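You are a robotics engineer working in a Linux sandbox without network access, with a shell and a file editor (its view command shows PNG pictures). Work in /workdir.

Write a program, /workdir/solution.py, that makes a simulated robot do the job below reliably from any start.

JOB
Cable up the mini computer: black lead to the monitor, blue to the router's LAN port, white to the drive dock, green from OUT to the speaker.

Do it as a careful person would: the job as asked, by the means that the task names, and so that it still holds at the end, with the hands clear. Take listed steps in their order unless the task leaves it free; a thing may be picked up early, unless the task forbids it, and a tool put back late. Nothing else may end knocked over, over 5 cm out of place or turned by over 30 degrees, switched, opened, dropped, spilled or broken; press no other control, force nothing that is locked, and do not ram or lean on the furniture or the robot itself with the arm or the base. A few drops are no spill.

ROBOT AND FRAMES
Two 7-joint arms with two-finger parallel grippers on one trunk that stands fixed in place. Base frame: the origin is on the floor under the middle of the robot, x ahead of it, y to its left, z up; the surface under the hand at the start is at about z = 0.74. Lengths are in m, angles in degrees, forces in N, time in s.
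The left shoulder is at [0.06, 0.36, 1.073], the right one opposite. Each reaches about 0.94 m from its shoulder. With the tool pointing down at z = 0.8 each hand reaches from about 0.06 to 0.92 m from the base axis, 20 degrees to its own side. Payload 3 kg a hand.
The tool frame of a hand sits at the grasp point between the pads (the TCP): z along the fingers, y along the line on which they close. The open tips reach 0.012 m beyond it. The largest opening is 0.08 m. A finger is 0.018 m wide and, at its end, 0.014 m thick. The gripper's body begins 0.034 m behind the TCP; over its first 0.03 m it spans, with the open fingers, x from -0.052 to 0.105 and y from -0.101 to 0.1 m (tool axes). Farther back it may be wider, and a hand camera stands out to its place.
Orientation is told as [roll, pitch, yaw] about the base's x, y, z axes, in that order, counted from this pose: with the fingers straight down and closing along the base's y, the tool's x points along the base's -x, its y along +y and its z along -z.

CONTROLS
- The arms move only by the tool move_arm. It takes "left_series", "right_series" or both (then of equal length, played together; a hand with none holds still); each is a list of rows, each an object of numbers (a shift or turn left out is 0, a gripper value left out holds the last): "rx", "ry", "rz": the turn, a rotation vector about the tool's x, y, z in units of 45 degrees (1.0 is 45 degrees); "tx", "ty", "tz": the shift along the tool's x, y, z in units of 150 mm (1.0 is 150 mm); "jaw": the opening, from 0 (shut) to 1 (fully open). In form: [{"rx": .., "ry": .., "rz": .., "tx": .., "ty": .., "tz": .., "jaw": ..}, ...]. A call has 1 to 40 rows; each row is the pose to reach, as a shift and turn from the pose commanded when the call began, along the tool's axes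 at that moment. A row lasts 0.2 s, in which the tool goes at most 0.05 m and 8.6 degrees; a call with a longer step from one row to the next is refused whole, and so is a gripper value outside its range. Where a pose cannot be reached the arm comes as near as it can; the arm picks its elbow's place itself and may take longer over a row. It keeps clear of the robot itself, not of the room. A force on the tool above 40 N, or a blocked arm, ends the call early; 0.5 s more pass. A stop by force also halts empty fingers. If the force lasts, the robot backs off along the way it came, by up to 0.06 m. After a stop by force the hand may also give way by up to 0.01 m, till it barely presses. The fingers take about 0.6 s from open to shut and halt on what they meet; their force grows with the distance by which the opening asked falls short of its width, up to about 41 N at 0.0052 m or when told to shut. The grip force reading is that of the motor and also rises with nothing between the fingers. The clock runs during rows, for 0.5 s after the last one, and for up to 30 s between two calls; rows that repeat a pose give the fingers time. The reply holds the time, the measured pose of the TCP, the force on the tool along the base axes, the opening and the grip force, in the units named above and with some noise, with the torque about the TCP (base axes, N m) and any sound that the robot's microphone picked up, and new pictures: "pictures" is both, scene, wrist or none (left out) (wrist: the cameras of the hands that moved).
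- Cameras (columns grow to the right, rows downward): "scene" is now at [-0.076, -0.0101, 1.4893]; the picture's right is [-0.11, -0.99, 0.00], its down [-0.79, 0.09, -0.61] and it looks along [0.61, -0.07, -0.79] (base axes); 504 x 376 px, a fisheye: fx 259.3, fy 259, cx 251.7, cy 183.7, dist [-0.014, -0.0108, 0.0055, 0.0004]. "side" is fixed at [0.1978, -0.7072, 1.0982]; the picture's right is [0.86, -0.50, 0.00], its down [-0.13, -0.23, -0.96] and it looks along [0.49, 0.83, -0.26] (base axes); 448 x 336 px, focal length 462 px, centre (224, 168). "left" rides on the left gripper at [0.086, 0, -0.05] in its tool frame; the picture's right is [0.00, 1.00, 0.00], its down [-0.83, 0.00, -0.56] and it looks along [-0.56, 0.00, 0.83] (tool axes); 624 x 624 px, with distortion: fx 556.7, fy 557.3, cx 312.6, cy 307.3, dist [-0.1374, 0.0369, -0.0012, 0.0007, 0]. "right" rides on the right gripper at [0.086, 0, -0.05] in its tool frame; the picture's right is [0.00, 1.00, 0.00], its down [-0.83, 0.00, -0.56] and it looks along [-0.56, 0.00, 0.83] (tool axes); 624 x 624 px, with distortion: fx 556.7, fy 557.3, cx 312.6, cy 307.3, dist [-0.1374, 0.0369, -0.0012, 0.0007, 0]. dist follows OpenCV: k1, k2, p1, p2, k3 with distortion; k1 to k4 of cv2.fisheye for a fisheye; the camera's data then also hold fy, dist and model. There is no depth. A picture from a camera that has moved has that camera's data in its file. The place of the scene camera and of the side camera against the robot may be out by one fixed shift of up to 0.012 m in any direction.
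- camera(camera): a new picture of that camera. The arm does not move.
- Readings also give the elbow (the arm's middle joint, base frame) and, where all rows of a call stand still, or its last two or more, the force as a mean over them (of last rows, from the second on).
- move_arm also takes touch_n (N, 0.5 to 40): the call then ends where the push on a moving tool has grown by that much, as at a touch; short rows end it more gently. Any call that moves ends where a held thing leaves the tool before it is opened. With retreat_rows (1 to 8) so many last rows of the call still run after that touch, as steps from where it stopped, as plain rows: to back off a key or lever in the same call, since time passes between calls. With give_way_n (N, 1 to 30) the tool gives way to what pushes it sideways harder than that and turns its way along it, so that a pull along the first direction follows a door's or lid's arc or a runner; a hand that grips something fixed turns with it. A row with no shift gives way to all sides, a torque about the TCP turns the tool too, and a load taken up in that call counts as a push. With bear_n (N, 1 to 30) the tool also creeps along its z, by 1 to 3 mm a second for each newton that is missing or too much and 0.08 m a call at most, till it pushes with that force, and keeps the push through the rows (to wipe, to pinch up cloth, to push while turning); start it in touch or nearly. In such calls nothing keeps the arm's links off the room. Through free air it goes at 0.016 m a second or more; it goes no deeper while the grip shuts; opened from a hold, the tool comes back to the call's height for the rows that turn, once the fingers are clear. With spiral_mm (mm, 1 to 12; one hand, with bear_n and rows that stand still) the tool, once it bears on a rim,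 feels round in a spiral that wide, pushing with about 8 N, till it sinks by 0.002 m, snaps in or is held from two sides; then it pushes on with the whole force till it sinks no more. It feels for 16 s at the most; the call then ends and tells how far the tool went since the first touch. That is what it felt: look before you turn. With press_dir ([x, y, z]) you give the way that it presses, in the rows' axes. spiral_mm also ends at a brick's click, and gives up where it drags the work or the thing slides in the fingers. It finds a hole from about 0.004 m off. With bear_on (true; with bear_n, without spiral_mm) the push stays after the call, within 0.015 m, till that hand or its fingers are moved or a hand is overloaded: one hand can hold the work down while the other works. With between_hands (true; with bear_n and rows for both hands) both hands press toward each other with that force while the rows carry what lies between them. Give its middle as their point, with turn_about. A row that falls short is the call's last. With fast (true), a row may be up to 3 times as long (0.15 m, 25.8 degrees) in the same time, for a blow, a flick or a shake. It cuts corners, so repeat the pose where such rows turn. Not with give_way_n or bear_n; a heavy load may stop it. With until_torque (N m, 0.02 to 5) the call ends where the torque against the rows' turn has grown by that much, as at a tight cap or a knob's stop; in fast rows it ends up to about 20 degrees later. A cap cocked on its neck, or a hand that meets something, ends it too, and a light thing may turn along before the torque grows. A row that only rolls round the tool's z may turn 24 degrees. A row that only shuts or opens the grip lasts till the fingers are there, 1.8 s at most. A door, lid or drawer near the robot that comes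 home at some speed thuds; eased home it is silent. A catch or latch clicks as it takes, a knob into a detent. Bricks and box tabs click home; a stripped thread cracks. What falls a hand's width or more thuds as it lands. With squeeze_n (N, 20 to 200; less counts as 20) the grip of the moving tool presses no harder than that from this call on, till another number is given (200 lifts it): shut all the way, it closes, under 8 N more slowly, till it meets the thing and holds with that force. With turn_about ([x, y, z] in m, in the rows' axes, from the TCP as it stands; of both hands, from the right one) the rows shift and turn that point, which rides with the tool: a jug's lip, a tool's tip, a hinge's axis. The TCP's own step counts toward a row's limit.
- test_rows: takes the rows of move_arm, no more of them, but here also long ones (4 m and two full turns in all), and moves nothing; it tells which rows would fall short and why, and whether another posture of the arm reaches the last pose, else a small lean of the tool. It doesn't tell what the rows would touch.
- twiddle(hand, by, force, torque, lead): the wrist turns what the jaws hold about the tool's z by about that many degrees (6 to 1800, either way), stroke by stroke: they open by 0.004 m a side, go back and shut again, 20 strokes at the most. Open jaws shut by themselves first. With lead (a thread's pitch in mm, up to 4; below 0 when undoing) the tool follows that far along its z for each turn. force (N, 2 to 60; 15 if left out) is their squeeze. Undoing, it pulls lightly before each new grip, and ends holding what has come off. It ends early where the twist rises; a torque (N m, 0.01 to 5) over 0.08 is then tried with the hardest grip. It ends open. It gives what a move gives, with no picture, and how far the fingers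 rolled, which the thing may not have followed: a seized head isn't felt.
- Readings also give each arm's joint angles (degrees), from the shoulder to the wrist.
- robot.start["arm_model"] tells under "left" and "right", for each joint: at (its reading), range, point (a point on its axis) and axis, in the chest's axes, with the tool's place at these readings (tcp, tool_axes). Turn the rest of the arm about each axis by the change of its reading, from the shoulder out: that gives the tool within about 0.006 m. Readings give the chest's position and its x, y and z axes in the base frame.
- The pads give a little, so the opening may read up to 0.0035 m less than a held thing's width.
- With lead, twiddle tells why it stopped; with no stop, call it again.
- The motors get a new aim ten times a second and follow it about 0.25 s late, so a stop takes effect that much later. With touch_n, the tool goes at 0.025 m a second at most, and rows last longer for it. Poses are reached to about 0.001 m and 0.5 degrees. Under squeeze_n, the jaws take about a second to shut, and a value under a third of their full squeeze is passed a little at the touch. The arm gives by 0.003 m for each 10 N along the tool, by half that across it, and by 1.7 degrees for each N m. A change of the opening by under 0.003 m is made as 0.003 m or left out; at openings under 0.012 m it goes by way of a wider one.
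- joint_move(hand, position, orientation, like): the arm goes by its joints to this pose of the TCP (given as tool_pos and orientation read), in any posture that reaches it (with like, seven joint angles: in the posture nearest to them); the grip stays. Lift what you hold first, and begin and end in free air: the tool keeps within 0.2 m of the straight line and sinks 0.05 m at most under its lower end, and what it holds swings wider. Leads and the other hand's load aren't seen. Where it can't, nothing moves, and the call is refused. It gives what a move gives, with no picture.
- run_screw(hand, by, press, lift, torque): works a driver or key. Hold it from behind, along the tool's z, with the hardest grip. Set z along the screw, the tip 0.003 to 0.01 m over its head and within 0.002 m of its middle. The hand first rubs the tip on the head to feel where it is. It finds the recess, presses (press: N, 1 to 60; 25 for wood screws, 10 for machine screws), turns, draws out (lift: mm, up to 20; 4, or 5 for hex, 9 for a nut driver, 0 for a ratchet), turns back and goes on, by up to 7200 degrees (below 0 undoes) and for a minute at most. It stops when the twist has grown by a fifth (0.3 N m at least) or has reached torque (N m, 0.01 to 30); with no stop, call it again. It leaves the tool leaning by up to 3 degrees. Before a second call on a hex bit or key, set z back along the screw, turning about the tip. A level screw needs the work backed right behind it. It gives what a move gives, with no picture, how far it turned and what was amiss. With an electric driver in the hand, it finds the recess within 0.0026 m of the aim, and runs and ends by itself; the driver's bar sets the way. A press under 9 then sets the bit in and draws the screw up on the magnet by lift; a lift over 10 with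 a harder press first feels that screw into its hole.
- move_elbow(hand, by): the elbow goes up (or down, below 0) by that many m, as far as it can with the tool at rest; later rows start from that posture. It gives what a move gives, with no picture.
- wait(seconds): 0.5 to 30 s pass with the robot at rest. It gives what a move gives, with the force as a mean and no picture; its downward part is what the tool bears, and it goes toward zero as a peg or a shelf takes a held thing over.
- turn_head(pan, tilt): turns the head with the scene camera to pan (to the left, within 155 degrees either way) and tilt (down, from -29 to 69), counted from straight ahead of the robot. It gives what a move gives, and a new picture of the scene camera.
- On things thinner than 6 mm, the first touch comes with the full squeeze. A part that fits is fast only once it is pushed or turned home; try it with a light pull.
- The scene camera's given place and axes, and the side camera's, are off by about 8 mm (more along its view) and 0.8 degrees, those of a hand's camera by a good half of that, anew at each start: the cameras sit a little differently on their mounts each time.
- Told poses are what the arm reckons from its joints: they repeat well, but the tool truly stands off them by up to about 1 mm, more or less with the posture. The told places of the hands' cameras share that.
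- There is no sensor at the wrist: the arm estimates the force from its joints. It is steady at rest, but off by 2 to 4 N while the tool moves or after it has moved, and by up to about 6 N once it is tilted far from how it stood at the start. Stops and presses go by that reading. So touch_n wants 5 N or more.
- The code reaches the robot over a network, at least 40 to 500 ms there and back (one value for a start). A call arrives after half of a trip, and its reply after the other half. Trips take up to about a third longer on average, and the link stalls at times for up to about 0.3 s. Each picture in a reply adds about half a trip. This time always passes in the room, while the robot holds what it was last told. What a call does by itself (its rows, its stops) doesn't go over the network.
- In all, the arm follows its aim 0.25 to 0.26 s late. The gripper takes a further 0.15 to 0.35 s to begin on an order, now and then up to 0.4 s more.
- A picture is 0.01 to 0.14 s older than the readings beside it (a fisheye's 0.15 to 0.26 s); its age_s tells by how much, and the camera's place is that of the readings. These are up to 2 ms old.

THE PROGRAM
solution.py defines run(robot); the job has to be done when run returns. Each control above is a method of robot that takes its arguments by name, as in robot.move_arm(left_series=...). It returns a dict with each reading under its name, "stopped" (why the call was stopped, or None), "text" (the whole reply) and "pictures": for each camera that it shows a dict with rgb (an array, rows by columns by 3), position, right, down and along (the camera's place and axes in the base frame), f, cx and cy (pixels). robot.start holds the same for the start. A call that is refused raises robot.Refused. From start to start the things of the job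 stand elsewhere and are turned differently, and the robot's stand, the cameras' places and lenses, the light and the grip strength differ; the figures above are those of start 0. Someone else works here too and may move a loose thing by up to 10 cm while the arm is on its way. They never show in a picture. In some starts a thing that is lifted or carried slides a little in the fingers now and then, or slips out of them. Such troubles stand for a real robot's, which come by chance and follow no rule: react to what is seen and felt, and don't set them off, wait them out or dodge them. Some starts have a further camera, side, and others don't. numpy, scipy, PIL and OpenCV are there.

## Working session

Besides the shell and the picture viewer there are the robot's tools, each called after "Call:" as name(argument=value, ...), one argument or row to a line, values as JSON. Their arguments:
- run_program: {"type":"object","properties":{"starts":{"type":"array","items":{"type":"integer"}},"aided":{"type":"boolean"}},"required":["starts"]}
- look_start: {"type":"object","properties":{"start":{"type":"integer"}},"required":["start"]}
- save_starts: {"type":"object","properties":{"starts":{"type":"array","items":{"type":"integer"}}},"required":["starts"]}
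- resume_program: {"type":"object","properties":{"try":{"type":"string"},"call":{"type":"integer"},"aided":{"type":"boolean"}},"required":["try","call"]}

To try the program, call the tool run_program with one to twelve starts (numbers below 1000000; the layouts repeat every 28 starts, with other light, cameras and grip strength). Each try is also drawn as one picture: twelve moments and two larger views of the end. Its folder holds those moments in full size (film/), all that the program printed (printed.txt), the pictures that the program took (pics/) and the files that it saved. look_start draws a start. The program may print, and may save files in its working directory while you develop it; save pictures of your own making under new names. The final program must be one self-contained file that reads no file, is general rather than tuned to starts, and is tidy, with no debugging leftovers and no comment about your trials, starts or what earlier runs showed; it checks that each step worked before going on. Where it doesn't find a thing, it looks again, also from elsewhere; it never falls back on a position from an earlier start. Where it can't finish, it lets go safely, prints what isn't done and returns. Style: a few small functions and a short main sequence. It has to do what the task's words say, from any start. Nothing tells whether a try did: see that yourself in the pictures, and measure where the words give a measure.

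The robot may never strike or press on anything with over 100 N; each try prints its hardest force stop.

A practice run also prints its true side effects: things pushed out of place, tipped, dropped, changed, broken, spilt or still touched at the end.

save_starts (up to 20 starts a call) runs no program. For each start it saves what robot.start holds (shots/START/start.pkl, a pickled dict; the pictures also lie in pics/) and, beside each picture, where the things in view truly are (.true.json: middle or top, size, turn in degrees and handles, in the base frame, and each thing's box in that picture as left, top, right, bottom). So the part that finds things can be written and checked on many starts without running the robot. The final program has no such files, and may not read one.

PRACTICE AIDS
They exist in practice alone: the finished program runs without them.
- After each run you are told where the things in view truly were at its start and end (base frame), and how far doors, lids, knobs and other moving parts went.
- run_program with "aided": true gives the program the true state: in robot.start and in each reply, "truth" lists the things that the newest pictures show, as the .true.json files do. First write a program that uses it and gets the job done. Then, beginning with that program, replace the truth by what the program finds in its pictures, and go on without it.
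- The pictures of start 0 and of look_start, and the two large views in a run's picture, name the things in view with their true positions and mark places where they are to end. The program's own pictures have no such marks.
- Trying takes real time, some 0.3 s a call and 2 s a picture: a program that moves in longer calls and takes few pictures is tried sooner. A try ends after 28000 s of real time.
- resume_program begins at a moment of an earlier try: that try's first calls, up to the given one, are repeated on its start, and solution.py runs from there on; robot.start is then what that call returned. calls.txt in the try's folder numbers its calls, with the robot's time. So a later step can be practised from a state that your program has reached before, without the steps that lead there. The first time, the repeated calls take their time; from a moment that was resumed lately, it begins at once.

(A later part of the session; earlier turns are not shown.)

View /workdir/runs/048_start8728/film.png

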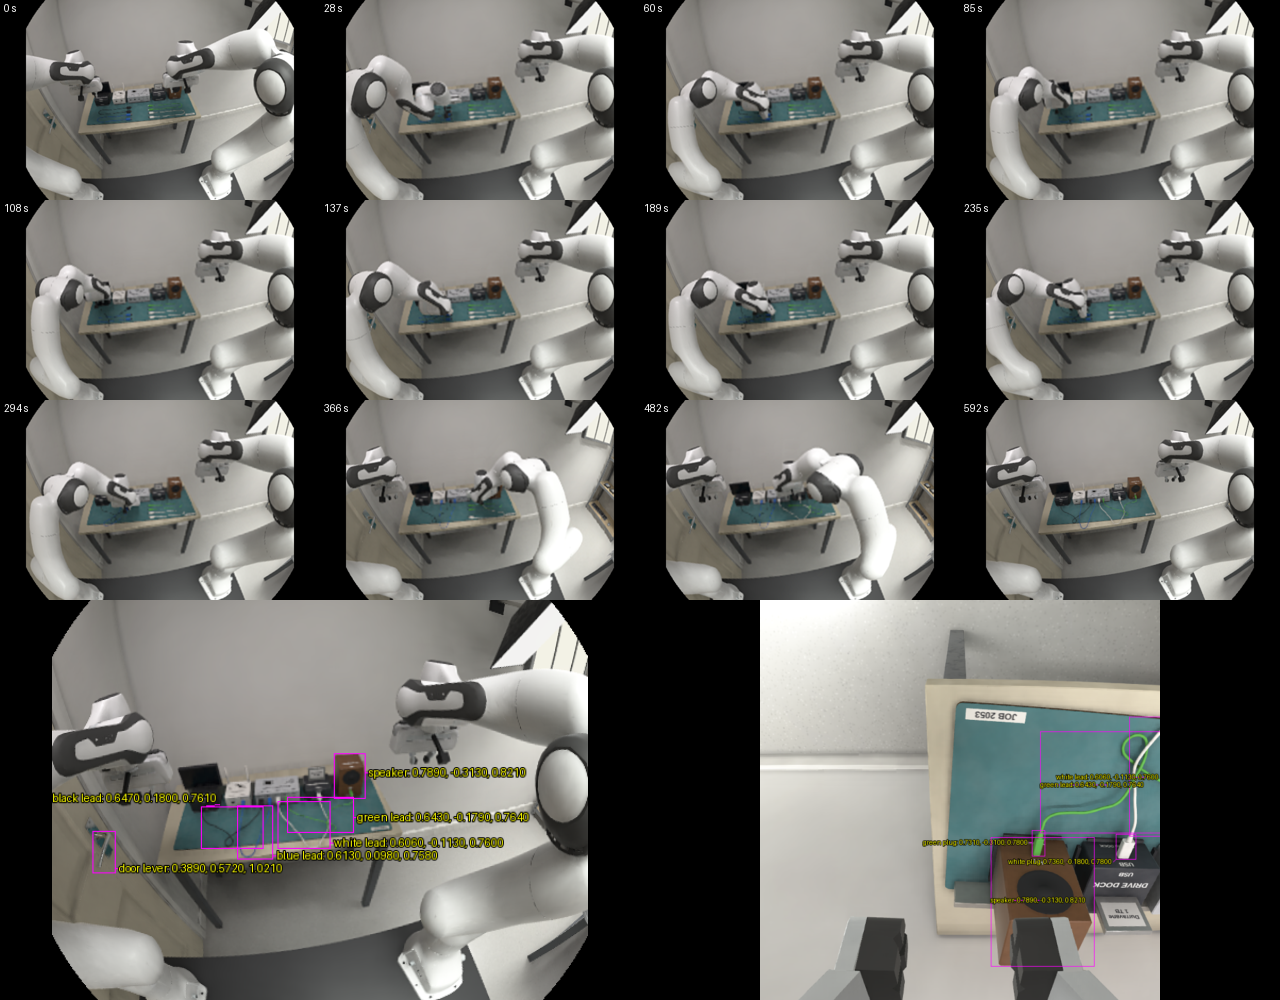

